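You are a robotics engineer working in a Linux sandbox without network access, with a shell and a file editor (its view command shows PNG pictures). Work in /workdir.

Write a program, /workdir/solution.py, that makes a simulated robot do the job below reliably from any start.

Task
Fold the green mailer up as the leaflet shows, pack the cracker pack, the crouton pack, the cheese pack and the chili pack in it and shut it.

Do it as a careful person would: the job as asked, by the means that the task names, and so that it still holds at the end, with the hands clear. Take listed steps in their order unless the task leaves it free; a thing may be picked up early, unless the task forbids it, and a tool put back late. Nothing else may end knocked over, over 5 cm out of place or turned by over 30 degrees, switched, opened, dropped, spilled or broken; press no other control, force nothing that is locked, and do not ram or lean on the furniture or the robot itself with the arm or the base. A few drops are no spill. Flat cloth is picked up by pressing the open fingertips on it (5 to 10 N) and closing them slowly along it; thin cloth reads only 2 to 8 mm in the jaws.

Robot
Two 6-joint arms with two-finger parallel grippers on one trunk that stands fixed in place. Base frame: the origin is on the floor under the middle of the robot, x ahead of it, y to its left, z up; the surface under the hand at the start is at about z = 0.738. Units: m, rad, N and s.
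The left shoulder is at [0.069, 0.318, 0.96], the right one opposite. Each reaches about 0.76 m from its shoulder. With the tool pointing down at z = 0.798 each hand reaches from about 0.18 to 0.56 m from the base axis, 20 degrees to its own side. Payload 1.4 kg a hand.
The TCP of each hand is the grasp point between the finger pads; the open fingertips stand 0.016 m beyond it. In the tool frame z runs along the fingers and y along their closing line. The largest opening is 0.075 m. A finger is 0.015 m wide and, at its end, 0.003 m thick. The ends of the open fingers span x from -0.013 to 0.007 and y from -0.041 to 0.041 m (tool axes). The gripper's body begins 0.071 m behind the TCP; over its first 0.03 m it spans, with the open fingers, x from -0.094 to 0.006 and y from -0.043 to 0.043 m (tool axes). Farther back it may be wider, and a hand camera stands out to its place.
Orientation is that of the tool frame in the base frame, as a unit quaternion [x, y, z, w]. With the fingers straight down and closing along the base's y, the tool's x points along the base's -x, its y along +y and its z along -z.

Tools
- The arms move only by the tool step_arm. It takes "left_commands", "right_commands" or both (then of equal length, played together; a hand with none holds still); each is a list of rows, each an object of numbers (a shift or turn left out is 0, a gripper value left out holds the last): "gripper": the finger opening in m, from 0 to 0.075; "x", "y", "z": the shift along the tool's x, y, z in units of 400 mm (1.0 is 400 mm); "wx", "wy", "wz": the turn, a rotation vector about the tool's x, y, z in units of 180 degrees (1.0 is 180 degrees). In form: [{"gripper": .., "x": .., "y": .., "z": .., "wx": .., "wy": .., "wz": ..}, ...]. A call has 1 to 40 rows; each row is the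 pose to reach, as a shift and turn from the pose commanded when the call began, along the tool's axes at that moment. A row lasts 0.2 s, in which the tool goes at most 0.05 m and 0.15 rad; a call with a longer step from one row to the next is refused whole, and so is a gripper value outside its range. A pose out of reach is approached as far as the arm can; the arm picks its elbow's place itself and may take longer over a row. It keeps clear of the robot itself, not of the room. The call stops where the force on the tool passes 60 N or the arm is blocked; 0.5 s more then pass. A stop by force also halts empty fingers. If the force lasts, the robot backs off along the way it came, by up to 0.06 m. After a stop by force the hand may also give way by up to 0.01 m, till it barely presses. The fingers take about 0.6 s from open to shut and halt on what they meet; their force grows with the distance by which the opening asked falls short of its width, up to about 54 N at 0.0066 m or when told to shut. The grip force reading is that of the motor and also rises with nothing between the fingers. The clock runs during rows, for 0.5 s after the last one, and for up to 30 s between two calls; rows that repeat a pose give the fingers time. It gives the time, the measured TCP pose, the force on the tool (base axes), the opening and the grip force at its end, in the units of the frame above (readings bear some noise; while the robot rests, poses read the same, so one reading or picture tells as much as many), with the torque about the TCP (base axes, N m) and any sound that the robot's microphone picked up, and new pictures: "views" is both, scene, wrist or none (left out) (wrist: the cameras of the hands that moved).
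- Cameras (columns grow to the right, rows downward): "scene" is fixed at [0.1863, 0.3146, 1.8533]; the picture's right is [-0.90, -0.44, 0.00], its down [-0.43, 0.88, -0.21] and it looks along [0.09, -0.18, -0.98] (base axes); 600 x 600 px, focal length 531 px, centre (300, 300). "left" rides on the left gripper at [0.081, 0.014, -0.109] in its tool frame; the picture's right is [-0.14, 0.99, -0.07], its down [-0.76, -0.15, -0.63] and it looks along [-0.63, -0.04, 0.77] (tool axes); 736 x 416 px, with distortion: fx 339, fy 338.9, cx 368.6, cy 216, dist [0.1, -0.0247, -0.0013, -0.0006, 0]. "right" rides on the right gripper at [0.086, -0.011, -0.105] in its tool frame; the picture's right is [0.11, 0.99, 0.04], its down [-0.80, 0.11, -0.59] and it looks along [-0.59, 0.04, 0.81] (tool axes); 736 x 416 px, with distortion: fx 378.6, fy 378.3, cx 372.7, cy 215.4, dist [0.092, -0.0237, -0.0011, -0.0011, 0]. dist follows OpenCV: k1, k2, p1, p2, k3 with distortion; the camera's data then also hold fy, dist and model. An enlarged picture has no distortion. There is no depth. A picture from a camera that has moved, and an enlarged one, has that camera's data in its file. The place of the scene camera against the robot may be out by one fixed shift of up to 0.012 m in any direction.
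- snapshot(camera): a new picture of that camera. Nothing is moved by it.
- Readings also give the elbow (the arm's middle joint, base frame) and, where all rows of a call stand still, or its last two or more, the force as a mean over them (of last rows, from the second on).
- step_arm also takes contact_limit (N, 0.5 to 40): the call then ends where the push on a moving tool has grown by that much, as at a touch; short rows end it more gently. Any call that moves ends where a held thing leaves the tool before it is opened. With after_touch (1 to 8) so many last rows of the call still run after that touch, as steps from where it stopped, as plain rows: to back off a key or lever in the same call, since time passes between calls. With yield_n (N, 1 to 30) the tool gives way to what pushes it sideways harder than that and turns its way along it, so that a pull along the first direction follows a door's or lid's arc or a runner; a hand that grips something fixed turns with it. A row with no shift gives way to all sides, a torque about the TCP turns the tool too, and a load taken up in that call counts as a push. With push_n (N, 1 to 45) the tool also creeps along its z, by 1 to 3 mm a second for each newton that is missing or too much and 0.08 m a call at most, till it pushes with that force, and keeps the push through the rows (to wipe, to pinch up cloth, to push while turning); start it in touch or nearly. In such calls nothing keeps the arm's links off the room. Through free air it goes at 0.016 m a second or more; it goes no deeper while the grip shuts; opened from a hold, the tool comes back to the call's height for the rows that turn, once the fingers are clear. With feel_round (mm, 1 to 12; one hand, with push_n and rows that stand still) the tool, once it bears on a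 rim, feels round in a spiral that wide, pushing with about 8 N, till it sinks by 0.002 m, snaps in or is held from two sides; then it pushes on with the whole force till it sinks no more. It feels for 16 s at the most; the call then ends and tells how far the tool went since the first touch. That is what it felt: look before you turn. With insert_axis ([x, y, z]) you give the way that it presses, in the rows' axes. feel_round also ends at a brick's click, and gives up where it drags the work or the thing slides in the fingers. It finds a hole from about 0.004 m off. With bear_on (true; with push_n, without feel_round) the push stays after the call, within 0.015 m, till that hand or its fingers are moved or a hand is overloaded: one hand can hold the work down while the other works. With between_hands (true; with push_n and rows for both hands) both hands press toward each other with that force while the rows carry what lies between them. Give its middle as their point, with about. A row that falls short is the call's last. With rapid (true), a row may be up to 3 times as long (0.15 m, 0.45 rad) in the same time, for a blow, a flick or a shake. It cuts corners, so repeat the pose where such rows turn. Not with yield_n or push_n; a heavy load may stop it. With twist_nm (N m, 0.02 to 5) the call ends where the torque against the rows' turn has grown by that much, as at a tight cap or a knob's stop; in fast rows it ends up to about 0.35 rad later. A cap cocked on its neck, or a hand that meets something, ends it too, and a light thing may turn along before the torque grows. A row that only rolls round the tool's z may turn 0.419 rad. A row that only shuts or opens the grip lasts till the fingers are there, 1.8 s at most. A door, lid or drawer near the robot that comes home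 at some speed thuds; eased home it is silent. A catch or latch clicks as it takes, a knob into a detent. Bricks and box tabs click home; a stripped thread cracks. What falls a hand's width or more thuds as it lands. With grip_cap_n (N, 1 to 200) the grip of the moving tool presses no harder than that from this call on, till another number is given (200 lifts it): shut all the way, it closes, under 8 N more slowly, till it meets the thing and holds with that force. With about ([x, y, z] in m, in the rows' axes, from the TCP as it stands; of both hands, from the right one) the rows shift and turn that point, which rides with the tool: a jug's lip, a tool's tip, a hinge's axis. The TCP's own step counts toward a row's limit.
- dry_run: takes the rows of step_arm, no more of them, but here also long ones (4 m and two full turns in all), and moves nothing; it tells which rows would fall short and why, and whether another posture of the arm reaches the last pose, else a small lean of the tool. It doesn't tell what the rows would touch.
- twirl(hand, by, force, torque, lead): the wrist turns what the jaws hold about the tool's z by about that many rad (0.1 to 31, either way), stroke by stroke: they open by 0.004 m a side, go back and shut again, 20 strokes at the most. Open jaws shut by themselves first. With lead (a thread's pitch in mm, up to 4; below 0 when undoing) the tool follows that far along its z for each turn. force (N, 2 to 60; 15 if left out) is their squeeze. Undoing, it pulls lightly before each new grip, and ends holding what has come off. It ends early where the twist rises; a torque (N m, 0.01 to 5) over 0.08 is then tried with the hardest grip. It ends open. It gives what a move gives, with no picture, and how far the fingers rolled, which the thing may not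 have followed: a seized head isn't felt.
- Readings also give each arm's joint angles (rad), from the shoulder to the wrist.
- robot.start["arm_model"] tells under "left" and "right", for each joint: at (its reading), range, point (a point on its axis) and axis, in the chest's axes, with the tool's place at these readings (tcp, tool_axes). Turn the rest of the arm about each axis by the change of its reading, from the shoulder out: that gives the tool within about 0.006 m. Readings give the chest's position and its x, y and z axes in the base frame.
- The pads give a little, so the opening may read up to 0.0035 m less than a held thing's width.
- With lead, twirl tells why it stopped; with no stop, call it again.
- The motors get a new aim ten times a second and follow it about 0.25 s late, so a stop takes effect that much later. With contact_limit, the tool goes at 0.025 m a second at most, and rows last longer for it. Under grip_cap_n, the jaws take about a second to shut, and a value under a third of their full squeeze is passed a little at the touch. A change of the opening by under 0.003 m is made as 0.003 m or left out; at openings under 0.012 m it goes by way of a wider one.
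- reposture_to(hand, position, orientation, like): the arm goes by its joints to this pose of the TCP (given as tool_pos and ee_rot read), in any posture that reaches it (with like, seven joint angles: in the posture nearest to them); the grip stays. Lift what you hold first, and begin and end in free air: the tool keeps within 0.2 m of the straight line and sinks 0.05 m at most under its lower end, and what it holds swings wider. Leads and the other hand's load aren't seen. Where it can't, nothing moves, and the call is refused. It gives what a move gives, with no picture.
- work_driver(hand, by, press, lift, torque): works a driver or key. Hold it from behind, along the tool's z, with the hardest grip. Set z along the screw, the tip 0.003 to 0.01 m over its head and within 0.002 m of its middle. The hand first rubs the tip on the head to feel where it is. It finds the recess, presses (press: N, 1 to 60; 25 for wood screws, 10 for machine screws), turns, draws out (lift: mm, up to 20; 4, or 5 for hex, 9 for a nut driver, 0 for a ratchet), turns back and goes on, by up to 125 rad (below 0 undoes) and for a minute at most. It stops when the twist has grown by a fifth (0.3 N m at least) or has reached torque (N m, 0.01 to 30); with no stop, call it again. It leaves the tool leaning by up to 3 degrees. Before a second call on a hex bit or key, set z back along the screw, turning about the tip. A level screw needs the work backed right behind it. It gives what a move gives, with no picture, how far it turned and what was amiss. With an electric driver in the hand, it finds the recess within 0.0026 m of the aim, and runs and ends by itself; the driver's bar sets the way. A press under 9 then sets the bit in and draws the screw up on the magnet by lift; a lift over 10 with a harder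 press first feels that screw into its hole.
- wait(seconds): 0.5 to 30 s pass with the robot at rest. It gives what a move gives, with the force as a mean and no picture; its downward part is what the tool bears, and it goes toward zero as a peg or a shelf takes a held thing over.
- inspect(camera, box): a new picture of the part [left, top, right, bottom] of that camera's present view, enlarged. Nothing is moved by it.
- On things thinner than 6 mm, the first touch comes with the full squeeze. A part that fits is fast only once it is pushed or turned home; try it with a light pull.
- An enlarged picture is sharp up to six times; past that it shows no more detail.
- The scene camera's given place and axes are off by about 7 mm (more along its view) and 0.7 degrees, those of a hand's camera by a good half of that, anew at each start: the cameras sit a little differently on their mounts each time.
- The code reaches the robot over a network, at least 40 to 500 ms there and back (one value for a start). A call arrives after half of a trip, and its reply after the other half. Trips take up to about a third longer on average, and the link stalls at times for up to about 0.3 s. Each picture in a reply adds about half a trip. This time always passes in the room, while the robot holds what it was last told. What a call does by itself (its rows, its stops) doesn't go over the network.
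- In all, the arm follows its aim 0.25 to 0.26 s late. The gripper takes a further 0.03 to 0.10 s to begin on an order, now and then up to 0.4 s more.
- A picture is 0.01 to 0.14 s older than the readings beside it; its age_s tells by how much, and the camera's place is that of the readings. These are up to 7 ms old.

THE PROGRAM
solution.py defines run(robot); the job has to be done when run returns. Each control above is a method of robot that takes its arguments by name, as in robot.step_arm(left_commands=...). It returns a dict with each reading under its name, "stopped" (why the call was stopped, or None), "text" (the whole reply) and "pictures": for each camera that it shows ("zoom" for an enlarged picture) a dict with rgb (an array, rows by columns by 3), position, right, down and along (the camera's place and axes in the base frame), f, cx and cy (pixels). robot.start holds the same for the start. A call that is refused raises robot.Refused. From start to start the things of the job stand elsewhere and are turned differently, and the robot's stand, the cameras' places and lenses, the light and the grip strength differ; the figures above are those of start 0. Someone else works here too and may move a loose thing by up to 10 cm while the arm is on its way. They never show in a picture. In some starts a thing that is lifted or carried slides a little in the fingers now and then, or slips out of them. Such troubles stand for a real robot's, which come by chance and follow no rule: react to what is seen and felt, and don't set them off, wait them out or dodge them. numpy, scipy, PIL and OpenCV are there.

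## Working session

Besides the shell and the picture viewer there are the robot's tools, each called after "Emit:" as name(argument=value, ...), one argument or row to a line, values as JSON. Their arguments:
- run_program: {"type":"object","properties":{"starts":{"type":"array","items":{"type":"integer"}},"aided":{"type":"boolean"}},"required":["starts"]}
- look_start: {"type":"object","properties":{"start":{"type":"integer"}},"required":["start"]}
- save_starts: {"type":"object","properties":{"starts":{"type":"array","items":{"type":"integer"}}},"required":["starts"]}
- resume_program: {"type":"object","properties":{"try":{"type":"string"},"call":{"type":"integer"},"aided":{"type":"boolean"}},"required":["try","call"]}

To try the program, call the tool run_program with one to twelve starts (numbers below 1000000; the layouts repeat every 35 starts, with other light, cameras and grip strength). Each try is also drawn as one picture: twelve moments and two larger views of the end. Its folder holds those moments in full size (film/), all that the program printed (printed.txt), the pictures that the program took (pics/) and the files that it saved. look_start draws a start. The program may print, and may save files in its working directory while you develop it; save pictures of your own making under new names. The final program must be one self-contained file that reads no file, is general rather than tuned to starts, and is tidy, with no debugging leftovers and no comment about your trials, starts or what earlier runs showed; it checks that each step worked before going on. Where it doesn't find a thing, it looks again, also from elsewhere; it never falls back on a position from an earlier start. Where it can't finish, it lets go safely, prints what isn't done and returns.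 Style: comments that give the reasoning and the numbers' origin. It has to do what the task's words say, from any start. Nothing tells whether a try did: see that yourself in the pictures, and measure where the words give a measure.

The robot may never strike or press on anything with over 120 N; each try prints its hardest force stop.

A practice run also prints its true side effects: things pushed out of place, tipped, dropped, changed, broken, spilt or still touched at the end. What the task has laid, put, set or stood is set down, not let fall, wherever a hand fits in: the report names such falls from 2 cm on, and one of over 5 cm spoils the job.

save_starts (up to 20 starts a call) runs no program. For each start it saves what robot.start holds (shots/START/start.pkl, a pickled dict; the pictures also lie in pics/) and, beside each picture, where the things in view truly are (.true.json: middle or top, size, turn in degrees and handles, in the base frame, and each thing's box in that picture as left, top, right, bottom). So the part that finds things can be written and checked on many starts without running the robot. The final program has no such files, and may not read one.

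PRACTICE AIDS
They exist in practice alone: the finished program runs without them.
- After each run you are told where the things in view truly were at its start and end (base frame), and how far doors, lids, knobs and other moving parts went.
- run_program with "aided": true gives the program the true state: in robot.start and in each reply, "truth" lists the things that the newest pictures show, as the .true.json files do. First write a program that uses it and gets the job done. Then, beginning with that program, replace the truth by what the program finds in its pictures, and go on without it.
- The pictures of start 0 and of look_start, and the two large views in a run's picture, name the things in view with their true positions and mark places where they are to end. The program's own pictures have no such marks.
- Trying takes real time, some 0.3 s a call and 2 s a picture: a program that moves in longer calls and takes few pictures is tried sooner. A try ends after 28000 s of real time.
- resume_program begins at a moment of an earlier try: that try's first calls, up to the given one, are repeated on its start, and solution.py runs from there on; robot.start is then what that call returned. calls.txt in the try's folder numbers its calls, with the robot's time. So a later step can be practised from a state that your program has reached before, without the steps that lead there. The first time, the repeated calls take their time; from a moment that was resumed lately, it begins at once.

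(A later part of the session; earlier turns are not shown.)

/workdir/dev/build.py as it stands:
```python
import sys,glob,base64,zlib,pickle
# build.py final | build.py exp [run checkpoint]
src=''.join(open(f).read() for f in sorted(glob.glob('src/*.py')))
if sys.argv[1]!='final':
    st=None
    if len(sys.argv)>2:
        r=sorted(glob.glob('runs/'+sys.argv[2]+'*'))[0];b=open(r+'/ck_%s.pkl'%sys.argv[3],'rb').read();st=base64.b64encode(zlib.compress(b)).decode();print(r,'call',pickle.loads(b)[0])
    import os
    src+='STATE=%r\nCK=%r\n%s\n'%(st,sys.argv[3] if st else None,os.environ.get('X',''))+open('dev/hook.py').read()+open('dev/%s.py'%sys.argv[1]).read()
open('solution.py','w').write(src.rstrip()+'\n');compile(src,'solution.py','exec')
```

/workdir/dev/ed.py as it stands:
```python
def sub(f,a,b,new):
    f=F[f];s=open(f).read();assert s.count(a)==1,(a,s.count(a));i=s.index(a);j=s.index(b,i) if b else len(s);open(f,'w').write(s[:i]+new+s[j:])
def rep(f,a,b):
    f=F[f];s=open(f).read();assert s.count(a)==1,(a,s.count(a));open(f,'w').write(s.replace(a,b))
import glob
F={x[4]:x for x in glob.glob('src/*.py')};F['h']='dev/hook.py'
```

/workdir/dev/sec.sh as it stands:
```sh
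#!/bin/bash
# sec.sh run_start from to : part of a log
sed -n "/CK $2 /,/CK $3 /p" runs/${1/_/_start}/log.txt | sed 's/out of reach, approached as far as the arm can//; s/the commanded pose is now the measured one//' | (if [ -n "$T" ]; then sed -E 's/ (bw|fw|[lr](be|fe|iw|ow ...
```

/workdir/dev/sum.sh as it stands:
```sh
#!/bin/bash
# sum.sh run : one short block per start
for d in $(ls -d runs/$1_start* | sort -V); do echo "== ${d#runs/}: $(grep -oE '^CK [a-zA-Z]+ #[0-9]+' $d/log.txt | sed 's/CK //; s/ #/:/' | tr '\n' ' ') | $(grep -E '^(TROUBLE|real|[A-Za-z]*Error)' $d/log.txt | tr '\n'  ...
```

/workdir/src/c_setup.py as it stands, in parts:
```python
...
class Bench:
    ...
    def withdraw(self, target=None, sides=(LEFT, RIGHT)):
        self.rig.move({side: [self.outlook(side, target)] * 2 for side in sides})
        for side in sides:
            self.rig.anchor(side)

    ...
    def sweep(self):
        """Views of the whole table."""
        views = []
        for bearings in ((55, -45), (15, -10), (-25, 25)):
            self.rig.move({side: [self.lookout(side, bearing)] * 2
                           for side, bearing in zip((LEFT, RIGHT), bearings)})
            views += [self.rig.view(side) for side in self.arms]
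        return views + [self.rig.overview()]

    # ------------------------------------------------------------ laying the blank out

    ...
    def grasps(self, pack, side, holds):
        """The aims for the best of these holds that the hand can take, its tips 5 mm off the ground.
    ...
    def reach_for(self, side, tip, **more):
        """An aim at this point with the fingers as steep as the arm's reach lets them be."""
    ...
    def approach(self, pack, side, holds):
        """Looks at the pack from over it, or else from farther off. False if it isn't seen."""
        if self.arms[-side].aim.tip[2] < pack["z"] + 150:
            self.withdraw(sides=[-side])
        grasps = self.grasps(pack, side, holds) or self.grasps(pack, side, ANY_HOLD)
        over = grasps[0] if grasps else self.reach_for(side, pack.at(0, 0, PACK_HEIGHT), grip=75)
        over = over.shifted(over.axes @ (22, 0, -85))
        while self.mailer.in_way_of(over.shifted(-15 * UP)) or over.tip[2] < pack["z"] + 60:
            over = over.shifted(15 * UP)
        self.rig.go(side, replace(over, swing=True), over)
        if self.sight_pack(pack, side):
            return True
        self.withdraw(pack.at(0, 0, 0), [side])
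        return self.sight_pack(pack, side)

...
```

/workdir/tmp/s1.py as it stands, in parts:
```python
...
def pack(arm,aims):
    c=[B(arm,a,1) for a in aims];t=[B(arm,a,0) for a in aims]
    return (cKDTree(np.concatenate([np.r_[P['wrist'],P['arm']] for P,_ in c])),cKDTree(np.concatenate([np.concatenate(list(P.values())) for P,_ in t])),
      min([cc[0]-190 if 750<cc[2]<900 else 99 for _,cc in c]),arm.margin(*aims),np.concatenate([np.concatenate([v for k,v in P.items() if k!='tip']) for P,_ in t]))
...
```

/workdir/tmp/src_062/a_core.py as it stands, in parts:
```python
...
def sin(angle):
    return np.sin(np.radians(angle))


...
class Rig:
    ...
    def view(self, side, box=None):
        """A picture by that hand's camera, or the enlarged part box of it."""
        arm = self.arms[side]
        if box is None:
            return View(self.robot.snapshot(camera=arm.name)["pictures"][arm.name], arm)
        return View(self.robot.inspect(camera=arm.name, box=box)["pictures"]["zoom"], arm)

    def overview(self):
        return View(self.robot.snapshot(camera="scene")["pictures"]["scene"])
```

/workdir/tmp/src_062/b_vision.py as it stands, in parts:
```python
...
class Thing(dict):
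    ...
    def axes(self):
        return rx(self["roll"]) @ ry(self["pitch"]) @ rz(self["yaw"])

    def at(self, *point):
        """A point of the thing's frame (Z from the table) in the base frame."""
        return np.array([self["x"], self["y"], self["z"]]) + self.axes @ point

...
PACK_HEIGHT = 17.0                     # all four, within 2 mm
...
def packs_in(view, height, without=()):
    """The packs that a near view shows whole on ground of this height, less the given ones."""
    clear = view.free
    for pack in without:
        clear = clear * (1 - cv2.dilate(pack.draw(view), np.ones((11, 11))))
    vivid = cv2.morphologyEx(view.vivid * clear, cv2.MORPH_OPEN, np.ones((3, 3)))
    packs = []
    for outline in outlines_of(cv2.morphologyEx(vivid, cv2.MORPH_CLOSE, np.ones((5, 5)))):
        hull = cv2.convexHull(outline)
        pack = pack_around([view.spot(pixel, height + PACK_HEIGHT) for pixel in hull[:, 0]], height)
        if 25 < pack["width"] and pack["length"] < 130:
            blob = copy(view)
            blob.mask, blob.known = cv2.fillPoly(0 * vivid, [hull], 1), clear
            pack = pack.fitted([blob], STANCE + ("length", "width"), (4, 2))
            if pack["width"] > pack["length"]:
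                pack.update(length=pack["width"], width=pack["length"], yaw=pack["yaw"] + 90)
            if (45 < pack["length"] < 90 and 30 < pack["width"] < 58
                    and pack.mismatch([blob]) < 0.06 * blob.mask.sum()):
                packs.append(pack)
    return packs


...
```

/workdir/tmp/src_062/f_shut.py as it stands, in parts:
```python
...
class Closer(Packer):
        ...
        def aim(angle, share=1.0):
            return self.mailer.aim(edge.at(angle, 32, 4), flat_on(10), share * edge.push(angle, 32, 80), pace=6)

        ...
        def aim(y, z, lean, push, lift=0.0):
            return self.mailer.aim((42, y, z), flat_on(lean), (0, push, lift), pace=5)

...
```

```bash
cd /workdir && python3 - <<'E'
exec(open('dev/ed.py').read())
rep('c','''        over = grasps[0] if grasps else self.reach_for(side, pack.at(0, 0, PACK_HEIGHT), grip=75)
''','''        # From a hand that leans far to its camera's side, the pack's top shows only its gloss.
        over = next((aim for aim in grasps if aim.axes[2, 0] > -sin(25)),
                    self.reach_for(side, pack.at(0, 0, PACK_HEIGHT), grip=75))
''')
rep('c','''            views += [self.rig.view(side) for side in self.arms]
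        return views + [self.rig.overview()]
''','''            views += [self.rig.view(side) for side in self.arms]
        self.withdraw(np.array([550, 0, self.mailer["z"]]))
        return views + [self.rig.view(side) for side in self.arms] + [self.rig.overview()]
''')
rep('b','45 < pack["length"] < 90 and 30 < pack["width"] < 58','45 < pack["length"] < 98 and 30 < pack["width"] < 60')
E
X='LAST="tray"' python3 dev/build.py full; cat src/f_shut.py; T=1 W=140 V='^REAL|take_wing:[0-9] |pinch' bash dev/sec.sh 062_8 packed shut | sed -E 's/ F\[[^]]*\]//' | head -50
```

```text
# ---------------------------------------------------------------- shutting

RIM = 66.0                             # the height of the tray's walls
HINGE = Crease((0, 64, 64.6), UP, 184, np.array([0.0, -1.0, 0.0]))      # of the lid
SHUT_X = 460       # any nearer, the hands that turn the lid would bring their cameras to the chest


def flap_edge(lid, flap):
    """The middle of the tuck flap's free edge at these angles."""
    return HINGE.at(lid, 124.6) + 58 * HINGE.along(lid + flap)


def flat_on(lean):
    """Axes of the left hand that turn its fingers' flat side to the tray, leaning off it."""
    return rx(lean) @ ry(-35) @ downward(180)


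class Closer(Packer):
    """Shuts the lid with its wings and its tuck flap inside. The right hand holds the mailer,
    and the left one works near it, or the mailer would swivel."""

    def wing_aim(self, side, wing, lid, press=0, **more):
        """The aim that grips a wing by its corner. The hand stands 38 degrees off the crease, which
        its sloping side must not cross, and leans 77 at most, or its camera meets the table."""
        folded = rx(lid) @ rz(-side * wing)
        axes = folded @ ry(min(38, 77 - lid) * side) @ downward(90 * side - 90)
        tip = HINGE.centre + (92.2 * side, 0, 0) + folded @ (40 * side, 0, 90) + axes @ (3, 0, 10)
        return self.mailer.aim(tip, axes, -press * UP, pace=6, **more)

    def take_wing(self, side):
        name = SIDE_NAME[side] + " lid wing"
        for _ in range(3):
            self.come_down(side, self.wing_aim(side, self.mailer[name], self.mailer["lid"], grip=36), height=50)
            if self.pinch(side):
                return
            self.lift_off(side, 60 * UP)
            self.look([side], also=("lid", name))
        raise Trouble(f"the {name} won't be gripped")

    def leave_wing(self, side):
        eased = Aim(*self.arms[side].place(), pace=8)
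        self.rig.go(side, eased, replace(eased, grip=12))
        self.rig.go(side, *[eased.shifted(self.mailer.axes @ by, grip=12) for by in (
            (0, -32, 10), (50 * side, -32, 15), (110 * side, -20, 70))])
        self.withdraw(sides=[side])

    def lid_aim(self, lid, press, x=60):
        """The right fingertips bear on the lid. Pushing straight down they would slide off it,
        and square to it they would shove the mailer away; so they push in between."""
        return self.mailer.aim(HINGE.at(lid, 98, 2) + (x, 0, 0), ry(40) @ downward(-90),
                               press * HINGE.along(150 + lid / 3), pace=5)

    def wings_in(self):
        """Both hands fold the wings and by them bring the lid half down, where they enter the
        tray. The lid would spring up again, so the right hand changes over to keep it down."""
        def both(*rows, **options):
            self.rig.move({side: [self.wing_aim(side, *row) for row in rows] for side in self.arms},
                          **options)

        for side in (RIGHT, LEFT):
            self.take_wing(side)
        both(*[(wing, 0, 0.5) for wing in np.linspace(0, 95, 9)])
        self.mailer.update({"left lid wing": 89, "right lid wing": 89}, **self.square(SHUT_X))
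        both((95, 0), (95, 0, 1), (95, 10, 2), (95, 20, 2), (95, 30, 3))
        # For the last of the way the grip is light, so that the wings can turn in it.
        both((95, 30, 3), (94, 40, 4), *[(92, 52, 5)] * 10, grip_cap_n=5)
        self.leave_wing(RIGHT)
        self.look([RIGHT], lid=(0, 70))
        if self.mailer["lid"] < 36:
            raise Trouble("the lid's wings won't enter the tray")
        self.come_down(RIGHT, *[self.lid_aim(self.mailer["lid"], f) for f in (0, 3.5, 3.5)], height=75)
        self.leave_wing(LEFT)

    def press_lid(self):
        """Presses the lid down all the way, the right hand being on it."""
        self.rig.go(RIGHT, *[self.lid_aim(a, 4) for a in np.linspace(self.mailer["lid"], 88, 4)],
                    *[self.lid_aim(90, 18)] * 3)

    def bend_flap(self):
        """Bends the flap of the shut lid down over the front wall, which breaks its crease."""
        def aim(angle, share=1.0):
            return self.mailer.aim(edge.at(angle, 32, 4), flat_on(10), share * edge.push(angle, 32, 80), pace=6)

        edge = Crease((35, -65.5, 64), UP, 175, HINGE.up)
        self.press_lid()
        self.come_down(LEFT, aim(75), *map(aim, np.linspace(90, 145, 5)), aim(145), height=60)
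        self.rig.go(LEFT, aim(125, 0.3), aim(90, 0),
                    aim(75).shifted(self.mailer.axes @ (-80, -40, 70), pace=20))
        self.withdraw(sides=[LEFT])
        self.rig.go(RIGHT, self.lid_aim(88, 3), self.lid_aim(72, 1), self.lid_aim(55, 0))
        self.let_go(RIGHT)

    def shoehorn(self):
        """Folds the flap under by its edge, with the side of the left fingers, and sets these just
        inside the front wall, where they will guide it down."""
        def aim(y, z, lean, push, lift=0.0):
            return self.mailer.aim((42, y, z), flat_on(lean), (0, push, lift), pace=5)

        rim = self.mailer.aim((99, 0, RIM), ry(40) @ downward(-90), pace=10)
        self.rig.go(RIGHT, rim.shifted(rim.axes @ (0, 0, -70), swing=True, pace=40))
        self.come_down(RIGHT, *[replace(rim, force=-f * UP) for f in (0, 3, 25)], height=12)
        _, y, z = flap_edge(self.mailer["lid"], self.mailer["tuck flap"]) - (0, 4, 12)
        self.come_down(LEFT, aim(y - 18, z, 0, 0), height=60)
        # The crease yields at 3.7 N square to the flap's edge; end on, it takes more at first.
        push = 3.7
        self.braced(LEFT, aim(y, z, 0, 2), aim(y + 8, z - 2, 0, 5.5, -1), aim(-78, 82, 10, 4.2))
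        for _ in range(4):
            self.braced(LEFT, *[aim(-50, 78, 17, push, 0.7)] * 2)
            lag = -50 - self.mailer.local(self.arms[LEFT].place()[0])[1]
            if lag < 2.5:
                break
            push += min(0.25 * lag, 2)
        self.braced(LEFT, aim(-50, 60, 17, push, -0.5), *[aim(-51, 48, 17, push - 1, -1.5)] * 2,
                    *[aim(-55, 48, 22, 0, -1)] * 3)
        self.lift_off(RIGHT, self.mailer.axes @ (40, 0, 100))

    def tuck_in(self):
        self.shoehorn()
        # At 72 degrees the flap is 20 mm down in the tray, and the fingers must make room.
        self.come_down(RIGHT, *[self.lid_aim(*row) for row in (
            (56, 0), (62, 4), (68, 6), (72, 7), (72, 7))], height=45)
        horn = self.arms[LEFT].aim
        self.rig.go(LEFT, horn.shifted(self.mailer.axes @ (0, -12, 40), force=2 * UP),
                    horn.shifted(self.mailer.axes @ (-70, -35, 90), pace=25))
        self.rig.go(RIGHT, self.lid_aim(82, 7), *[self.lid_aim(90, 9)] * 3)
        self.let_go(RIGHT)

    def shut(self):
        self.square_up(20)
        self.wings_in()
        self.bend_flap()
        pressed = False
        for _ in range(8):
            self.look(lid=(35, 95), tuck_flap=(-5, 110))
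            lid, flap = self.mailer["lid"], self.mailer["tuck flap"]
            # The lid stays down this far only if the flap is in the tray and holds it.
            if lid > 87 and pressed:
                return
            pressed = lid > 80 or lid + flap > 170
            if pressed:
                self.come_down(RIGHT, *[self.lid_aim(a, f, 0) for a, f in (
                    (lid - 4, 0), (lid, 4), (90, 15), (90, 15))], height=50)
                self.let_go(RIGHT)
            elif lid < 55 or flap < 8:
                self.come_down(RIGHT, self.lid_aim(lid, 0), height=75)
                self.bend_flap()
            else:
                self.tuck_in()
        raise Trouble("the lid won't stay shut")


# ---------------------------------------------------------------- the job

class Job(Closer):
    def steps(self):
        return [("finding the mailer and the packs", self.survey),
                ("laying the mailer out", self.lay_out),
                ("folding the mailer up", self.fold_tray),
                ("packing the four packs", self.pack_up),
                ("shutting the lid", self.shut)]

    def give_up(self):
        """Puts back what is held and takes the hands away, as far as they can still be moved."""
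        for side in self.arms:
            with suppress(Trouble, self.rig.robot.Refused):
                if self.load and self.load[0] == side:
                    home = self.load[1]
                    self.rig.go(side, self.arms[side].aim.shifted(80 * UP), home.shifted(80 * UP, swing=True))
                    self.set_down(side, home, 75)
                self.let_go(side)


def run(robot):
    job = Job(robot)
    steps = job.steps()
    for done, (_, step) in enumerate(steps):
        try:
            step()
        except (Trouble, robot.Refused) as trouble:
            job.give_up()
            print(f"Stopped, as {trouble}. Not done: {', '.join(what for what, _ in steps[done:])}.")
            return
    print("The mailer is folded, packed and shut.")
CK packed #582 t=1055 est(410.9 -1.5 -89.3) d(-3.9 0.5 -2.0 0.3) tilt0 l=?/3 
   P 582  che[-35 -24  10] 1 t0 chi[ 35 -22  10] 1 t0 cra[37 33 10] 0 t0 cro[-46  29  10] 1 t0
 #595 both:1 l tip[-89 33 145] off[0 5 0] w2 d(-5 0 -3) llw=97 rlw=91 tf=-1
 #596 both:1 l tip[-89 -6 115] off[0 1 -1] w2 d(-3 1 -1) llw=96 rlw=92
 #597 both:1 l tip[-89 -20 86] off[1 3 2] w3 d(-1 2 0) llw=93 rlw=92
 #598 leave_wing:2 r tip[92 -25 90] off[1 -1 2] w12 d(0 2 0) llw=92 rlw=88
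 #599 leave_wing:3 r tip[201 -45 161] off[0 -1 3] w12 d(0 2 0) llw=93 l=48 rlw=88 tf=-7
LOOK 0.3s #602 t=1095 est(466.7 1.3 -91.7) d(-4.7 -1.3 -2.0 1.7) tilt0 l=48/50 tf=-7/0 llw=93/89 rlw=?/89 
 #606 wings_in:18 r tip[58 -8 132] off[-2 2 3] w0 d(1 -5 2) llw=92 l=48 rlw=88 tf=-7
 #607 leave_wing:2 l tip[-88 -28 84] off[-1 1 -1] w12 d(5 -12 -4) llw=88 l=44 rlw=88 tf=-1
 #608 leave_wing:3 l tip[-198 -48 154] off[-1 1 -2] w12 d(4 -37 -14) llw=82 l=28 rlw=82 tf=-1
 #610 press_lid:2 r tip[98 -57 1] off[38 -23 -66] w0 d(-11 -75 -31) l=25 rlw=80
 #616 bend_flap:7 l tip[36 -62 50] off[1 26 10] w0 d(-13 -71 -33) TILT9 l=20 rlw=53
 #617 bend_flap:8 l tip[-43 -133 147] off[2 2 1] w0 d(-13 -71 -33) l=21 rlw=53
 #619 bend_flap:11 r tip[61 -17 119] off[1 -1 -3] w0 d(-15 -73 -34) llw=55 l=21 rlw=53
LOOK 2.5s #624 t=1150 est(398.5 18.6 -126.6) d(-4.5 0.4 -2.0 0.6) tilt0 l=21/25 tf=0/-5 llw=55/89 rlw=53/89 
 #630 shut:17 r tip[61 25 158] off[1 0 3] w0 d(-8 -9 -2) l=23 rlw=52
   > 632 right hand : row 6 (row 6: the arm would meet the robot's body; short by 0.005 m and
   > REFUSED 633 reposture_to it found no way there; nothing moved
 #633 press_lid:2 r tip[144 -44 0] off[-4 0 4] w0 d(-23 -62 -27) l=23 rlw=52
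   > 636 the left forearm leant on something, up to 7 N
 #636 bend_flap:7 l tip[29 -38 61] off[-6 49 21] w0 d(-7 -15 -28) l=24 rlw=52 tf=6
   > 637 the left forearm leant on something, up to 5 N
 #637 bend_flap:8 l tip[-44 -137 143] off[1 -2 -3] w0 d(-3 -18 -28) l=23 rlw=51
 #639 bend_flap:11 r tip[61 -15 121] off[1 0 -1] w0 d(-48 -11 -26) l=23 rlw=51
LOOK 2.1s #645 t=1202 est(420.5 60.9 -154.8) d(-2.5 3.1 -2.0 1.8) tilt0 l=23/26 tf=1/-3 llw=53/89 rlw=51/89 
 #651 shut:17 r tip[44 17 177] off[-16 -6 23] w0 d(-14 -8 1) llw=53 l=25 rlw=51
   > 652 stopped in row 40 (right hand): the arm was blocked; 
   > REFUSED 653 reposture_to it found no way there; nothing moved
 #653 press_lid:2 r tip[-5 -56 174] off[0 0 0] w0 d(-67 -69 -1) TILT1 l=27 rlw=41
   > LIMIT 654 left 0 [-17.2  27.8  92.1  83.8  31.2 143.6] go
   > LIMIT 655 left 0 [-17.2  31.7  98.2  73.8  31.2 143.5] go
   > 655 the left forearm leant on something, up to 8 N
   > LIMIT 656 left 0 [-17.   33.1  99.6  72.3  31.2 144.9] go
   > 656 the left forearm leant on something, up to 14 N
   > LIMIT 657 left 0 [-17.3  33.1  99.6  72.3  31.3 144.9] go
   > 657 the left forearm leant on something, up to 15 N
   > LIMIT 658 left 0 [-17.4  33.1  99.6  72.4  31.3 144.9] go
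   > 658 the left forearm leant on something, up to 14 N
   > LIMIT 659 left 2 [-17.2  36.  102.5  66.2  30.9 145.2] go
   > 659 the left forearm leant on something, up to 14 N
 #659 bend_flap:7 l tip[31 -106 35] off[-4 -19 -5] w0 d(-72 -22 -9) l=31 rlw=30 tf=83
   > LIMIT 660 left 2 [ -5.1  39.4  76.   95.6  25.9 157.4] go
   > 660 the left forearm leant on something, up to 7 N
 #660 bend_flap:8 l tip[-61 -145 122] off[-16 -10 -24] w0 d(-156 -65 -18) l=21 rlw=41 tf=39
 #663 bend_flap:11 r tip[75 -10 107] off[15 5 -15] w0 d(-164 -51 -15) l=21 rlw=41 tf=39
LOOK 2.4s #669 t=1263 est(553.9 172.4 -171.3) d(-6.9 4.6 -2.0 1.3) tilt0 l=21/41 tf=39/-38 llw=?/89 rlw=41/89 
   > LIMIT 670 right 0 [ 51.6  52.1  40.6  54.   26.  122.4] go
   > LIMIT 671 right 0 [ 51.7  50.8  57.8  38.1  26.  122.5] go
   > LIMIT 672 right 0 [ 51.7  51.4  59.2  39.6  25.7 123.9] go
```

Emit:
run_program(
  starts=[1,3,5,10,12,17],
  aided=true,
)

```text
start 1: the program ran to its end; ended at 1150 s after 532 calls; force stops 0; side effects: none; picture: runs/066_start1/film.png
truly, at the start (base frame, m): green mailer middle [0.351, 0.107, 0.749], turned -67.0 degrees; cracker pack middle [0.536, -0.257, 0.756], turned 66.0 degrees; green mailer inside top [0.355, 0.109, 0.751], turned -67.0 degrees; crouton pack middle [0.457, 0.395, 0.756], turned 153.0 degrees; cheese pack middle [0.299, 0.473, 0.756], turned -127.0 degrees; chili pack middle [0.622, 0.021, 0.756], turned 104.0 degrees; green mailer left inner wall middle [0.273, 0.296, 0.749], turned to 0.0 degrees (shut 90.0, open 0.0); green mailer left wall top middle [0.286, 0.264, 0.749], turned to 0.0 degrees (shut 90.0, open 0.0); green mailer left outer wall middle [0.299, 0.232, 0.749], turned to 0.0 degrees (shut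 90.0, open 0.0); green mailer left back ear middle [0.389, 0.262, 0.749], turned to 0.0 degrees (shut 90.0, open 0.0); green mailer left front ear middle [0.215, 0.19, 0.749], turned to -0.0 degrees (shut 90.0, open 0.0); green mailer left lid wing middle [0.483, 0.287, 0.749], turned to 0.0 degrees (shut 90.0, open 0.0); green mailer back wall middle [0.439, 0.144, 0.749], turned to -0.0 degrees (shut 90.0, open 0.0); green mailer front wall middle [0.263, 0.071, 0.749], turned to 0.0 degrees (shut 90.0, open 0.0); green mailer lid middle [0.526, 0.18, 0.749], turned to 0.0 degrees (shut 90.0, open 0.0); green mailer tuck flap middle [0.609, 0.214, 0.749], turned to -0.0 degrees (shut 90.0, open 0.0)
truly, at the end (base frame, m): green mailer middle [0.395, -0.013, 0.749], turned -92.0 degrees; cracker pack middle [0.403, -0.366, 0.756], turned -11.0 degrees; green mailer inside top [0.399, -0.013, 0.751], turned -92.0 degrees; crouton pack middle [0.457, 0.395, 0.756], turned 153.0 degrees; cheese pack middle [0.299, 0.473, 0.756], turned -127.0 degrees; chili pack middle [0.553, 0.447, 0.756], turned -163.0 degrees; green mailer left front ear middle [0.357, 0.088, 0.784], turned to 90.8 degrees (shut 90.0, open 0.0); green mailer right front ear middle [0.35, -0.115, 0.784], turned to 82.2 degrees (shut 90.0, open 0.0); green mailer left inner wall middle [0.401, 0.179, 0.783], turned to 9.0 degrees (shut 90.0, open 0.0); green mailer right inner wall middle [0.389, -0.214, 0.773], turned to 0.1 degrees (shut 90.0, open 0.0); green mailer left wall top middle [0.4, 0.156, 0.758], turned to 32.9 degrees (shut 90.0, open 0.0); green mailer right wall top middle [0.39, -0.181, 0.765], turned to 0.2 degrees (shut 90.0, open 0.0); green mailer left outer wall middle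 [0.399, 0.122, 0.752], turned to 5.7 degrees (shut 90.0, open 0.0); green mailer right outer wall middle [0.391, -0.147, 0.757], turned to 13.8 degrees (shut 90.0, open 0.0); green mailer front wall middle [0.325, -0.011, 0.78], turned to 79.8 degrees (shut 90.0, open 0.0); green mailer left back ear middle [0.464, 0.084, 0.791], turned to 91.8 degrees (shut 90.0, open 0.0)
truly, parts that move: green mailer left inner wall turns from 90 (shut) to 0 (open) degrees: 0 at the start, -9.7 to 25.9 on the way, 9 at the end; green mailer left wall top turns from 90 (shut) to 0 (open) degrees: 0 at the start, 0 to 154.2 on the way, 32.9 at the end; green mailer left outer wall turns from 90 (shut) to 0 (open) degrees: 0 at the start, -1.7 to 22.8 on the way, 5.7 at the end; green mailer left back ear turns from 90 (shut) to 0 (open) degrees: 0 at the start, 0 to 157.3 on the way, 91.8 at the end; green mailer left front ear turns from 90 (shut) to 0 (open) degrees: -0 at the start, -2.5 to 162.4 on the way, 90.8 at the end; green mailer left lid wing turns from 90 (shut) to 0 (open) degrees: 0 at the start, 0 to 6.7 on the way, 5.7 at the end; green mailer back wall turns from 90 (shut) to 0 (open) degrees: -0 at the start, -0.6 to 86.5 on the way, 43 at the end; green mailer front wall turns from 90 (shut) to 0 (open) degrees: 0 at the start, 0 to 135.7 on the way, 79.8 at the end

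start 3: the program ran to its end; ended at 880 s after 452 calls; force stops 0; side effects: none; picture: runs/066_start3/film.png
truly, at the start (base frame, m): green mailer middle [0.469, 0.107, 0.741], turned -72.0 degrees; cracker pack middle [0.674, 0.51, 0.749], turned 86.0 degrees; green mailer inside top [0.473, 0.108, 0.742], turned -72.0 degrees; crouton pack middle [0.458, 0.436, 0.749], turned -21.0 degrees; cheese pack middle [0.515, -0.216, 0.748], turned 59.0 degrees; chili pack middle [0.656, -0.097, 0.747], turned -171.0 degrees; green mailer left inner wall middle [0.407, 0.301, 0.741], turned to 0.0 degrees (shut 90.0, open 0.0); green mailer left wall top middle [0.417, 0.269, 0.741], turned to 0.0 degrees (shut 90.0, open 0.0); green mailer left outer wall middle [0.428, 0.235, 0.741], turned to 0.0 degrees (shut 90.0, open 0.0); green mailer left front ear middle [0.34, 0.201, 0.741], turned to -0.0 degrees (shut 90.0, open 0.0); green mailer left back ear middle [0.519, 0.258, 0.741], turned to 0.0 degrees (shut 90.0, open 0.0); green mailer front wall middle [0.378, 0.078, 0.741], turned to 0.0 degrees (shut 90.0, open 0.0); green mailer left lid wing middle [0.615, 0.275, 0.741], turned to 0.0 degrees (shut 90.0, open 0.0); green mailer back wall middle [0.56, 0.136, 0.741], turned to -0.0 degrees (shut 90.0, open 0.0); green mailer lid middle [0.649, 0.164, 0.741], turned to -0.0 degrees (shut 90.0, open 0.0); green mailer right front ear middle [0.418, -0.044, 0.741], turned to -0.0 degrees (shut 90.0, open 0.0)
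truly, at the end (base frame, m): green mailer middle [0.379, -0.023, 0.783], turned -82.0 degrees; cracker pack middle [0.674, 0.51, 0.749], turned 86.0 degrees; crouton pack middle [0.458, 0.436, 0.749], turned -21.0 degrees; cheese pack middle [0.45, -0.379, 0.748], turned -11.0 degrees; chili pack middle [0.536, -0.451, 0.747], turned 162.0 degrees; green mailer right front ear middle [0.38, -0.13, 0.848], turned to 76.8 degrees (shut 90.0, open 0.0); green mailer left front ear middle [0.353, 0.075, 0.848], turned to 90.5 degrees (shut 90.0, open 0.0); green mailer left inner wall middle [0.402, 0.151, 0.835], turned to -7.1 degrees (shut 90.0, open 0.0); green mailer left wall top middle [0.382, 0.137, 0.811], turned to 45.0 degrees (shut 90.0, open 0.0); green mailer front wall middle [0.339, -0.028, 0.856], turned to 63.2 degrees (shut 90.0, open 0.0); green mailer left outer wall middle [0.373, 0.108, 0.796], turned to 32.2 degrees (shut 90.0, open 0.0); green mailer right wall top middle [0.413, -0.187, 0.797], turned to 0.0 degrees (shut 90.0, open 0.0); green mailer right outer wall middle [0.402, -0.154, 0.79], turned to 16.0 degrees (shut 90.0, open 0.0); green mailer right inner wall middle [0.424, -0.219, 0.804], turned to -0.1 degrees (shut 90.0, open 0.0); green mailer left back ear middle [0.443, 0.086, 0.77], turned to 92.4 degrees (shut 90.0, open 0.0); green mailer right back ear middle [0.47, -0.115, 0.769], turned to 81.6 degrees (shut 90.0, open 0.0)
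truly, parts that move: green mailer left inner wall turns from 90 (shut) to 0 (open) degrees: 0 at the start, -56 to 6.3 on the way, -7.1 at the end; green mailer left wall top turns from 90 (shut) to 0 (open) degrees: 0 at the start, -11 to 63.3 on the way, 45 at the end; green mailer left outer wall turns from 90 (shut) to 0 (open) degrees: 0 at the start, 0 to 93 on the way, 32.2 at the end; green mailer left front ear turns from 90 (shut) to 0 (open) degrees: -0 at the start, -2 to 160.1 on the way, 90.5 at the end; green mailer left back ear turns from 90 (shut) to 0 (open) degrees: 0 at the start, 0 to 160.2 on the way, 92.4 at the end; green mailer front wall turns from 90 (shut) to 0 (open) degrees: 0 at the start, 0 to 135.4 on the way, 63.2 at the end; green mailer left lid wing turns from 90 (shut) to 0 (open) degrees: 0 at the start, 0 to 7.3 on the way, 4.2 at the end; green mailer back wall turns from 90 (shut) to 0 (open) degrees: -0 at the start, -0.1 to 87.7 on the way, 42 at the end

start 5: the program ran to its end; ended at 599 s after 325 calls; force stops 0; side effects: none; picture: runs/066_start5/film.png
truly, at the start (base frame, m): green mailer middle [0.409, -0.003, 0.748], turned -145.0 degrees; cracker pack middle [0.459, 0.279, 0.756], turned -115.0 degrees; green mailer inside top [0.412, -0.006, 0.75], turned -145.0 degrees; crouton pack middle [0.389, -0.349, 0.756], turned 139.0 degrees; cheese pack middle [0.233, -0.315, 0.755], turned -144.0 degrees; chili pack middle [0.659, 0.294, 0.754], turned 107.0 degrees; green mailer right back ear middle [0.357, -0.153, 0.748], turned to 0.0 degrees (shut 90.0, open 0.0); green mailer right wall top middle [0.27, -0.099, 0.748], turned to 0.0 degrees (shut 90.0, open 0.0); green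 mailer right outer wall middle [0.298, -0.079, 0.748], turned to 0.0 degrees (shut 90.0, open 0.0); green mailer right inner wall middle [0.241, -0.119, 0.748], turned to 0.0 degrees (shut 90.0, open 0.0); green mailer right lid wing middle [0.423, -0.225, 0.748], turned to 0.0 degrees (shut 90.0, open 0.0); green mailer right front ear middle [0.25, 0.002, 0.748], turned to -0.0 degrees (shut 90.0, open 0.0); green mailer back wall middle [0.464, -0.082, 0.748], turned to -0.0 degrees (shut 90.0, open 0.0); green mailer front wall middle [0.355, 0.076, 0.748], turned to 0.0 degrees (shut 90.0, open 0.0); green mailer lid middle [0.517, -0.159, 0.748], turned to -0.0 degrees (shut 90.0, open 0.0); green mailer left front ear middle [0.462, 0.148, 0.748], turned to -0.0 degrees (shut 90.0, open 0.0)
truly, at the end (base frame, m): green mailer middle [0.401, 0.008, 0.748], turned -93.0 degrees; cracker pack middle [0.531, 0.417, 0.756], turned -165.0 degrees; green mailer inside top [0.405, 0.007, 0.75], turned -93.0 degrees; crouton pack middle [0.365, -0.401, 0.756], turned 161.0 degrees; cheese pack middle [0.502, -0.414, 0.755], turned 164.0 degrees; chili pack middle [0.565, 0.312, 0.754], turned 92.0 degrees; green mailer left front ear middle [0.312, 0.14, 0.748], turned to 0.0 degrees (shut 90.0, open 0.0); green mailer right front ear middle [0.3, -0.117, 0.748], turned to 0.0 degrees (shut 90.0, open 0.0); green mailer right wall top middle [0.393, -0.162, 0.748], turned to -0.0 degrees (shut 90.0, open 0.0); green mailer right inner wall middle [0.391, -0.196, 0.748], turned to -0.0 degrees (shut 90.0, open 0.0); green mailer right outer wall middle [0.394, -0.127, 0.748], turned to 0.0 degrees (shut 90.0, open 0.0); green mailer left wall top middle [0.408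, 0.177, 0.748], turned to -0.0 degrees (shut 90.0, open 0.0); green mailer left outer wall middle [0.407, 0.142, 0.748], turned to 0.0 degrees (shut 90.0, open 0.0); green mailer left inner wall middle [0.41, 0.211, 0.748], turned to -0.0 degrees (shut 90.0, open 0.0); green mailer front wall middle [0.305, 0.012, 0.748], turned to -0.0 degrees (shut 90.0, open 0.0); green mailer left back ear middle [0.499, 0.096, 0.776], turned to 103.8 degrees (shut 90.0, open 0.0)
truly, parts that move: green mailer right back ear turns from 90 (shut) to 0 (open) degrees: 0 at the start, 0 to 0 on the way, 0 at the end; green mailer right wall top turns from 90 (shut) to 0 (open) degrees: 0 at the start, 0 to 0 on the way, -0 at the end; green mailer right outer wall turns from 90 (shut) to 0 (open) degrees: 0 at the start, 0 to 0 on the way, 0 at the end; green mailer right inner wall turns from 90 (shut) to 0 (open) degrees: 0 at the start, 0 to 0 on the way, -0 at the end; green mailer right lid wing turns from 90 (shut) to 0 (open) degrees: 0 at the start, 0 to 0 on the way, 0 at the end; green mailer right front ear turns from 90 (shut) to 0 (open) degrees: -0 at the start, -0 to -0 on the way, 0 at the end; green mailer back wall turns from 90 (shut) to 0 (open) degrees: -0 at the start, -0 to -0 on the way, -0 at the end; green mailer front wall turns from 90 (shut) to 0 (open) degrees: 0 at the start, 0 to 0 on the way, -0 at the end

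start 10: the program ran to its end; ended at 1195 s after 588 calls; force stops 0; side effects: none; picture: runs/066_start10/film.png
truly, at the start (base frame, m): green mailer middle [0.348, -0.015, 0.739], turned -67.0 degrees; cracker pack middle [0.349, 0.312, 0.746], turned -150.0 degrees; green mailer inside top [0.352, -0.013, 0.74], turned -67.0 degrees; crouton pack middle [0.571, -0.16, 0.746], turned 153.0 degrees; cheese pack middle [0.519, 0.344, 0.746], turned 127.0 degrees; chili pack middle [0.295, -0.275, 0.745], turned -155.0 degrees; green mailer right outer wall middle [0.401, -0.139, 0.739], turned to 0.0 degrees (shut 90.0, open 0.0); green mailer left back ear middle [0.385, 0.141, 0.739], turned to 0.0 degrees (shut 90.0, open 0.0); green mailer right wall top middle [0.414, -0.171, 0.739], turned to 0.0 degrees (shut 90.0, open 0.0); green mailer right front ear middle [0.311, -0.17, 0.739], turned to -0.0 degrees (shut 90.0, open 0.0); green mailer right inner wall middle [0.427, -0.203, 0.739], turned to 0.0 degrees (shut 90.0, open 0.0); green mailer left wall top middle [0.282, 0.142, 0.739], turned to 0.0 degrees (shut 90.0, open 0.0); green mailer left outer wall middle [0.295, 0.11, 0.739], turned to 0.0 degrees (shut 90.0, open 0.0); green mailer left inner wall middle [0.268, 0.173, 0.739], turned to 0.0 degrees (shut 90.0, open 0.0); green mailer left lid wing middle [0.479, 0.166, 0.739], turned to 0.0 degrees (shut 90.0, open 0.0); green mailer right back ear middle [0.485, -0.096, 0.739], turned to 0.0 degrees (shut 90.0, open 0.0)
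truly, at the end (base frame, m): green mailer middle [0.393, 0.01, 0.739], turned -84.0 degrees; cracker pack middle [0.417, 0.383, 0.746], turned -167.0 degrees; green mailer inside top [0.397, 0.01, 0.74], turned -84.0 degrees; crouton pack middle [0.521, -0.277, 0.746], turned -178.0 degrees; cheese pack middle [0.519, 0.344, 0.746], turned 127.0 degrees; chili pack middle [0.448, -0.358, 0.745], turned -99.0 degrees; green mailer right front ear middle [0.36, -0.096, 0.775], turned to 86.3 degrees (shut 90.0, open 0.0); green mailer left front ear middle [0.34, 0.107, 0.775], turned to 86.2 degrees (shut 90.0, open 0.0); green mailer left inner wall middle [0.374, 0.202, 0.773], turned to 5.1 degrees (shut 90.0, open 0.0); green mailer left wall top middle [0.376, 0.178, 0.748], turned to 34.9 degrees (shut 90.0, open 0.0); green mailer right inner wall middle [0.413, -0.192, 0.753], turned to 0.0 degrees (shut 90.0, open 0.0); green mailer right wall top middle [0.409, -0.158, 0.748], turned to 0.1 degrees (shut 90.0, open 0.0); green mailer left outer wall middle [0.379, 0.144, 0.742], turned to 6.2 degrees (shut 90.0, open 0.0); green mailer front wall middle [0.322, 0.003, 0.769], turned to 77.1 degrees (shut 90.0, open 0.0); green mailer right outer wall middle [0.406, -0.124, 0.743], turned to 8.0 degrees (shut 90.0, open 0.0); green mailer left back ear middle [0.448, 0.116, 0.781], turned to 90.7 degrees (shut 90.0, open 0.0)
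truly, parts that move: green mailer right outer wall turns from 90 (shut) to 0 (open) degrees: 0 at the start, 0 to 23.1 on the way, 8 at the end; green mailer left back ear turns from 90 (shut) to 0 (open) degrees: 0 at the start, 0 to 154.4 on the way, 90.7 at the end; green mailer right wall top turns from 90 (shut) to 0 (open) degrees: 0 at the start, 0 to 0.2 on the way, 0.1 at the end; green mailer right front ear turns from 90 (shut) to 0 (open) degrees: -0 at the start, -0.1 to 160.6 on the way, 86.3 at the end; green mailer right inner wall turns from 90 (shut) to 0 (open) degrees: 0 at the start, 0 to 0 on the way, 0 at the end; green mailer left wall top turns from 90 (shut) to 0 (open) degrees: 0 at the start, 0 to 152.2 on the way, 34.9 at the end; green mailer left outer wall turns from 90 (shut) to 0 (open) degrees: 0 at the start, -1.1 to 22.9 on the way, 6.2 at the end; green mailer left inner wall turns from 90 (shut) to 0 (open) degrees: 0 at the start, 0 to 17.9 on the way, 5.1 at the end

start 12: the program ran to its end; ended at 1135 s after 553 calls; force stops 0; side effects: none; picture: runs/066_start12/film.png
truly, at the start (base frame, m): green mailer middle [0.404, 0.084, 0.74], turned -120.0 degrees; cracker pack middle [0.663, 0.166, 0.748], turned 172.0 degrees; green mailer inside top [0.407, 0.082, 0.742], turned -120.0 degrees; crouton pack middle [0.521, 0.398, 0.748], turned -82.0 degrees; cheese pack middle [0.423, -0.224, 0.748], turned 139.0 degrees; chili pack middle [0.326, -0.251, 0.747], turned 127.0 degrees; green mailer left front ear middle [0.386, 0.243, 0.74], turned to -0.0 degrees (shut 90.0, open 0.0); green mailer front wall middle [0.321, 0.132, 0.74], turned to 0.0 degrees (shut 90.0, open 0.0); green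 mailer left outer wall middle [0.471, 0.201, 0.74], turned to 0.0 degrees (shut 90.0, open 0.0); green mailer left wall top middle [0.488, 0.232, 0.74], turned to 0.0 degrees (shut 90.0, open 0.0); green mailer right inner wall middle [0.302, -0.093, 0.74], turned to 0.0 degrees (shut 90.0, open 0.0); green mailer right wall top middle [0.319, -0.063, 0.74], turned to 0.0 degrees (shut 90.0, open 0.0); green mailer right front ear middle [0.258, 0.019, 0.74], turned to -0.0 degrees (shut 90.0, open 0.0); green mailer right outer wall middle [0.336, -0.033, 0.74], turned to 0.0 degrees (shut 90.0, open 0.0); green mailer left inner wall middle [0.505, 0.261, 0.74], turned to 0.0 degrees (shut 90.0, open 0.0); green mailer right back ear middle [0.421, -0.074, 0.74], turned to 0.0 degrees (shut 90.0, open 0.0)
truly, at the end (base frame, m): green mailer middle [0.381, -0.006, 0.74], turned -90.0 degrees; cracker pack middle [0.373, 0.398, 0.748], turned -163.0 degrees; green mailer inside top [0.385, -0.006, 0.742], turned -90.0 degrees; crouton pack middle [0.521, 0.398, 0.748], turned -82.0 degrees; cheese pack middle [0.512, -0.341, 0.748], turned 174.0 degrees; chili pack middle [0.403, -0.374, 0.747], turned 168.0 degrees; green mailer right front ear middle [0.339, -0.11, 0.775], turned to 82.1 degrees (shut 90.0, open 0.0); green mailer left front ear middle [0.34, 0.095, 0.775], turned to 88.2 degrees (shut 90.0, open 0.0); green mailer left inner wall middle [0.382, 0.187, 0.772], turned to 9.0 degrees (shut 90.0, open 0.0); green mailer right inner wall middle [0.38, -0.209, 0.755], turned to 0.0 degrees (shut 90.0, open 0.0); green mailer right wall top middle [0.38, -0.175, 0.75], turned to 0.2 degrees (shut 90.0, open 0.0); green mailer left wall top middle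 [0.382, 0.163, 0.748], turned to 32.7 degrees (shut 90.0, open 0.0); green mailer right outer wall middle [0.38, -0.141, 0.745], turned to 8.4 degrees (shut 90.0, open 0.0); green mailer left outer wall middle [0.381, 0.129, 0.743], turned to 4.9 degrees (shut 90.0, open 0.0); green mailer front wall middle [0.311, -0.006, 0.771], turned to 80.3 degrees (shut 90.0, open 0.0); green mailer right back ear middle [0.446, -0.107, 0.782], turned to 89.9 degrees (shut 90.0, open 0.0)
truly, parts that move: green mailer left front ear turns from 90 (shut) to 0 (open) degrees: -0 at the start, -2.1 to 162.8 on the way, 88.2 at the end; green mailer front wall turns from 90 (shut) to 0 (open) degrees: 0 at the start, 0 to 135.4 on the way, 80.3 at the end; green mailer left outer wall turns from 90 (shut) to 0 (open) degrees: 0 at the start, -2.9 to 22.9 on the way, 4.9 at the end; green mailer left wall top turns from 90 (shut) to 0 (open) degrees: 0 at the start, 0 to 154.2 on the way, 32.7 at the end; green mailer right inner wall turns from 90 (shut) to 0 (open) degrees: 0 at the start, 0 to 0 on the way, 0 at the end; green mailer right wall top turns from 90 (shut) to 0 (open) degrees: 0 at the start, 0 to 0.2 on the way, 0.2 at the end; green mailer right front ear turns from 90 (shut) to 0 (open) degrees: -0 at the start, -2.1 to 162.8 on the way, 82.1 at the end; green mailer right outer wall turns from 90 (shut) to 0 (open) degrees: 0 at the start, 0 to 23 on the way, 8.4 at the end

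start 17: the program ran to its end; ended at 1372 s after 628 calls; force stops 0; side effects: none; picture: runs/066_start17/film.png
truly, at the start (base frame, m): green mailer middle [0.529, 0.104, 0.742], turned 45.0 degrees; cracker pack middle [0.594, -0.132, 0.749], turned -91.0 degrees; green mailer inside top [0.526, 0.107, 0.744], turned 45.0 degrees; crouton pack middle [0.719, 0.445, 0.749], turned 31.0 degrees; cheese pack middle [0.433, -0.239, 0.749], turned -99.0 degrees; chili pack middle [0.591, 0.412, 0.749], turned 70.0 degrees; green mailer left inner wall middle [0.385, -0.041, 0.742], turned to 0.0 degrees (shut 90.0, open 0.0); green mailer left wall top middle [0.409, -0.017, 0.742], turned to 0.0 degrees (shut 90.0, open 0.0); green mailer left outer wall middle [0.434, 0.008, 0.742], turned to 0.0 degrees (shut 90.0, open 0.0); green mailer left back ear middle [0.371, 0.079, 0.742], turned to 0.0 degrees (shut 90.0, open 0.0); green mailer left front ear middle [0.505, -0.054, 0.742], turned to -0.0 degrees (shut 90.0, open 0.0); green mailer left lid wing middle [0.312, 0.156, 0.742], turned to 0.0 degrees (shut 90.0, open 0.0); green mailer tuck flap middle [0.33, 0.301, 0.742], turned to -0.0 degrees (shut 90.0, open 0.0); green mailer back wall middle [0.461, 0.171, 0.742], turned to -0.0 degrees (shut 90.0, open 0.0); green mailer front wall middle [0.596, 0.037, 0.742], turned to 0.0 degrees (shut 90.0, open 0.0); wooden taster spoon middle [0.513, 0.84, 0.788], turned -95.0 degrees
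truly, at the end (base frame, m): green mailer middle [0.42, 0.005, 0.742], turned -87.0 degrees; cracker pack middle [0.425, -0.351, 0.749], turned 175.0 degrees; green mailer inside top [0.424, 0.005, 0.744], turned -87.0 degrees; crouton pack middle [0.719, 0.445, 0.749], turned 31.0 degrees; cheese pack middle [0.522, -0.409, 0.749], turned 166.0 degrees; chili pack middle [0.46, 0.597, 0.749], turned 37.0 degrees; green mailer right front ear middle [0.384, -0.1, 0.777], turned to 83.6 degrees (shut 90.0, open 0.0); green mailer left front ear middle [0.374, 0.103, 0.777], turned to 89.2 degrees (shut 90.0, open 0.0); green mailer left inner wall middle [0.411, 0.198, 0.773], turned to -1.3 degrees (shut 90.0, open 0.0); green mailer right inner wall middle [0.43, -0.196, 0.766], turned to 0.1 degrees (shut 90.0, open 0.0); green mailer right wall top middle [0.428, -0.163, 0.758], turned to 0.2 degrees (shut 90.0, open 0.0); green mailer left wall top middle [0.412, 0.173, 0.75], turned to 39.6 degrees (shut 90.0, open 0.0); green mailer right outer wall middle [0.427, -0.129, 0.749], turned to 13.5 degrees (shut 90.0, open 0.0); green mailer left outer wall middle [0.414, 0.139, 0.745], turned to 4.9 degrees (shut 90.0, open 0.0); green mailer front wall middle [0.35, 0.001, 0.773], turned to 79.0 degrees (shut 90.0, open 0.0); green mailer left back ear middle [0.481, 0.106, 0.784], turned to 92.6 degrees (shut 90.0, open 0.0)
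truly, parts that move: green mailer left inner wall turns from 90 (shut) to 0 (open) degrees: 0 at the start, -1.4 to 9.6 on the way, -1.3 at the end; green mailer left wall top turns from 90 (shut) to 0 (open) degrees: 0 at the start, 0 to 146.8 on the way, 39.6 at the end; green mailer left outer wall turns from 90 (shut) to 0 (open) degrees: 0 at the start, -2.7 to 22.8 on the way, 4.9 at the end; green mailer left back ear turns from 90 (shut) to 0 (open) degrees: 0 at the start, 0 to 158.1 on the way, 92.6 at the end; green mailer left front ear turns from 90 (shut) to 0 (open) degrees: -0 at the start, -2.9 to 162.2 on the way, 89.2 at the end; green mailer left lid wing turns from 90 (shut) to 0 (open) degrees: 0 at the start, 0 to 6.5 on the way, 4.1 at the end; green mailer tuck flap turns from 90 (shut) to 0 (open) degrees: -0 at the start, -0 to -0 on the way, 0 at the end; green mailer back wall turns from 90 (shut) to 0 (open) degrees: -0 at the start, -0.2 to 88.4 on the way, 44.5 at the end
```

```bash
cd /workdir
bash dev/sum.sh 066; K='fw|bw|[lr](fe|be)' W=135 V='^REAL|pinch|let_go' bash dev/sec.sh 066_1 feR lsL | head -22; K='fw|bw|[lr](fe)' W=120 bash dev/sec.sh 066_5 beL beR | grep -E 'hold|prise' | head -7
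```

```text
== 066_start1: survey:65 laid:149 beL:177 beR:205 fw:257 feL:279 feR:304 lsL:328 lsR:353  | TROUBLE the left wall's tabs won't click home real 2091 cpu 44 

== 066_start3: survey:65 laid:151 beL:179 beR:209 fw:251 feL:274 feR:299 lsL:337 lsR:360  | TROUBLE the left wall's tabs won't click home real 1340 cpu 45 
 419 (left hand): the arm was blocked; the commanded pose is now the m;
== 066_start5: survey:65 laid:215  | TROUBLE the left back ear won't stay folded real 732 cpu 35 
 LIMIT 73 right 1  go; LIMIT 74 right 0  go; LIMIT 75 right 0  go; LIMIT 76 right 0  go; LIMIT 77 right 0  go; LIMIT 78 right 0  go;
== 066_start10: survey:65 laid:166 beL:193 beR:219 fw:259 feL:281 feR:302 lsL:361 lsR:396  | TROUBLE the left wall's tabs won't click home real 2176 cpu 45 
 106 right hand out of reach, approached as far as the arm can: row 18; 449 (left hand): the held thing left the tool; the commanded pose is ;
== 066_start12: survey:65 laid:162 beL:188 beR:215 fw:267 feL:290 feR:313 lsL:338 lsR:363  | TROUBLE the left wall's tabs won't click home real 2038 cpu 42 

== 066_start17: survey:65 laid:223 beL:252 beR:283 fw:335 feL:358 feR:381 lsL:416 lsR:439  | TROUBLE the left wall's tabs won't click home real 2314 cpu 50 
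 LIMIT 95 right 0  go; LIMIT 180 right 0  go;
CK feR #304 t=600 est(405.2 2.5 -88.0) d(2.8 -15.5 -4.9 -3.0) tilt0 
 #308 hold_down:6 l tip[-132 19 -3] off[-2 -1 -6] w0 F[1. 1.6 -18.2] d(16 2 -3)
LOOK 0.1s #310 t=610 est(405.7 3.6 -88.2) d(2.3 -16.6 -4.9 -2.8) tilt0 
 #314 grip:3 r tip[51 -72 38] off[1 0 0] w36 F[0.3 -0.3 0.7] d(17 2 -3)
 #316 grip_wall:8 r tip[51 -66 39] off[1 -1 0] w2 F[0.6 -0.4 1.1] d(17 2 -3)
 #317 tip_up:13 r tip[23 -66 96] off[-1 -1 1] w2 F[-0.1 0.5 -1.5] d(9 2 -3) TILT23 low=23
 #319 tip_up:16 r tip[49 -65 39] off[-1 1 0] w2 F[0.9 -0.3 1.5] d(14 3 -3) low=19
LOOK 0.4s #327 t=642 est(406.6 5.1 -87.7) d(2.4 -15.1 -4.9 -3.3) tilt0 low=18/17 
CK lsL #328 t=645 est(406.6 5.1 -87.7) d(2.4 -15.1 -4.9 -3.3) tilt0 low=18/17 
```

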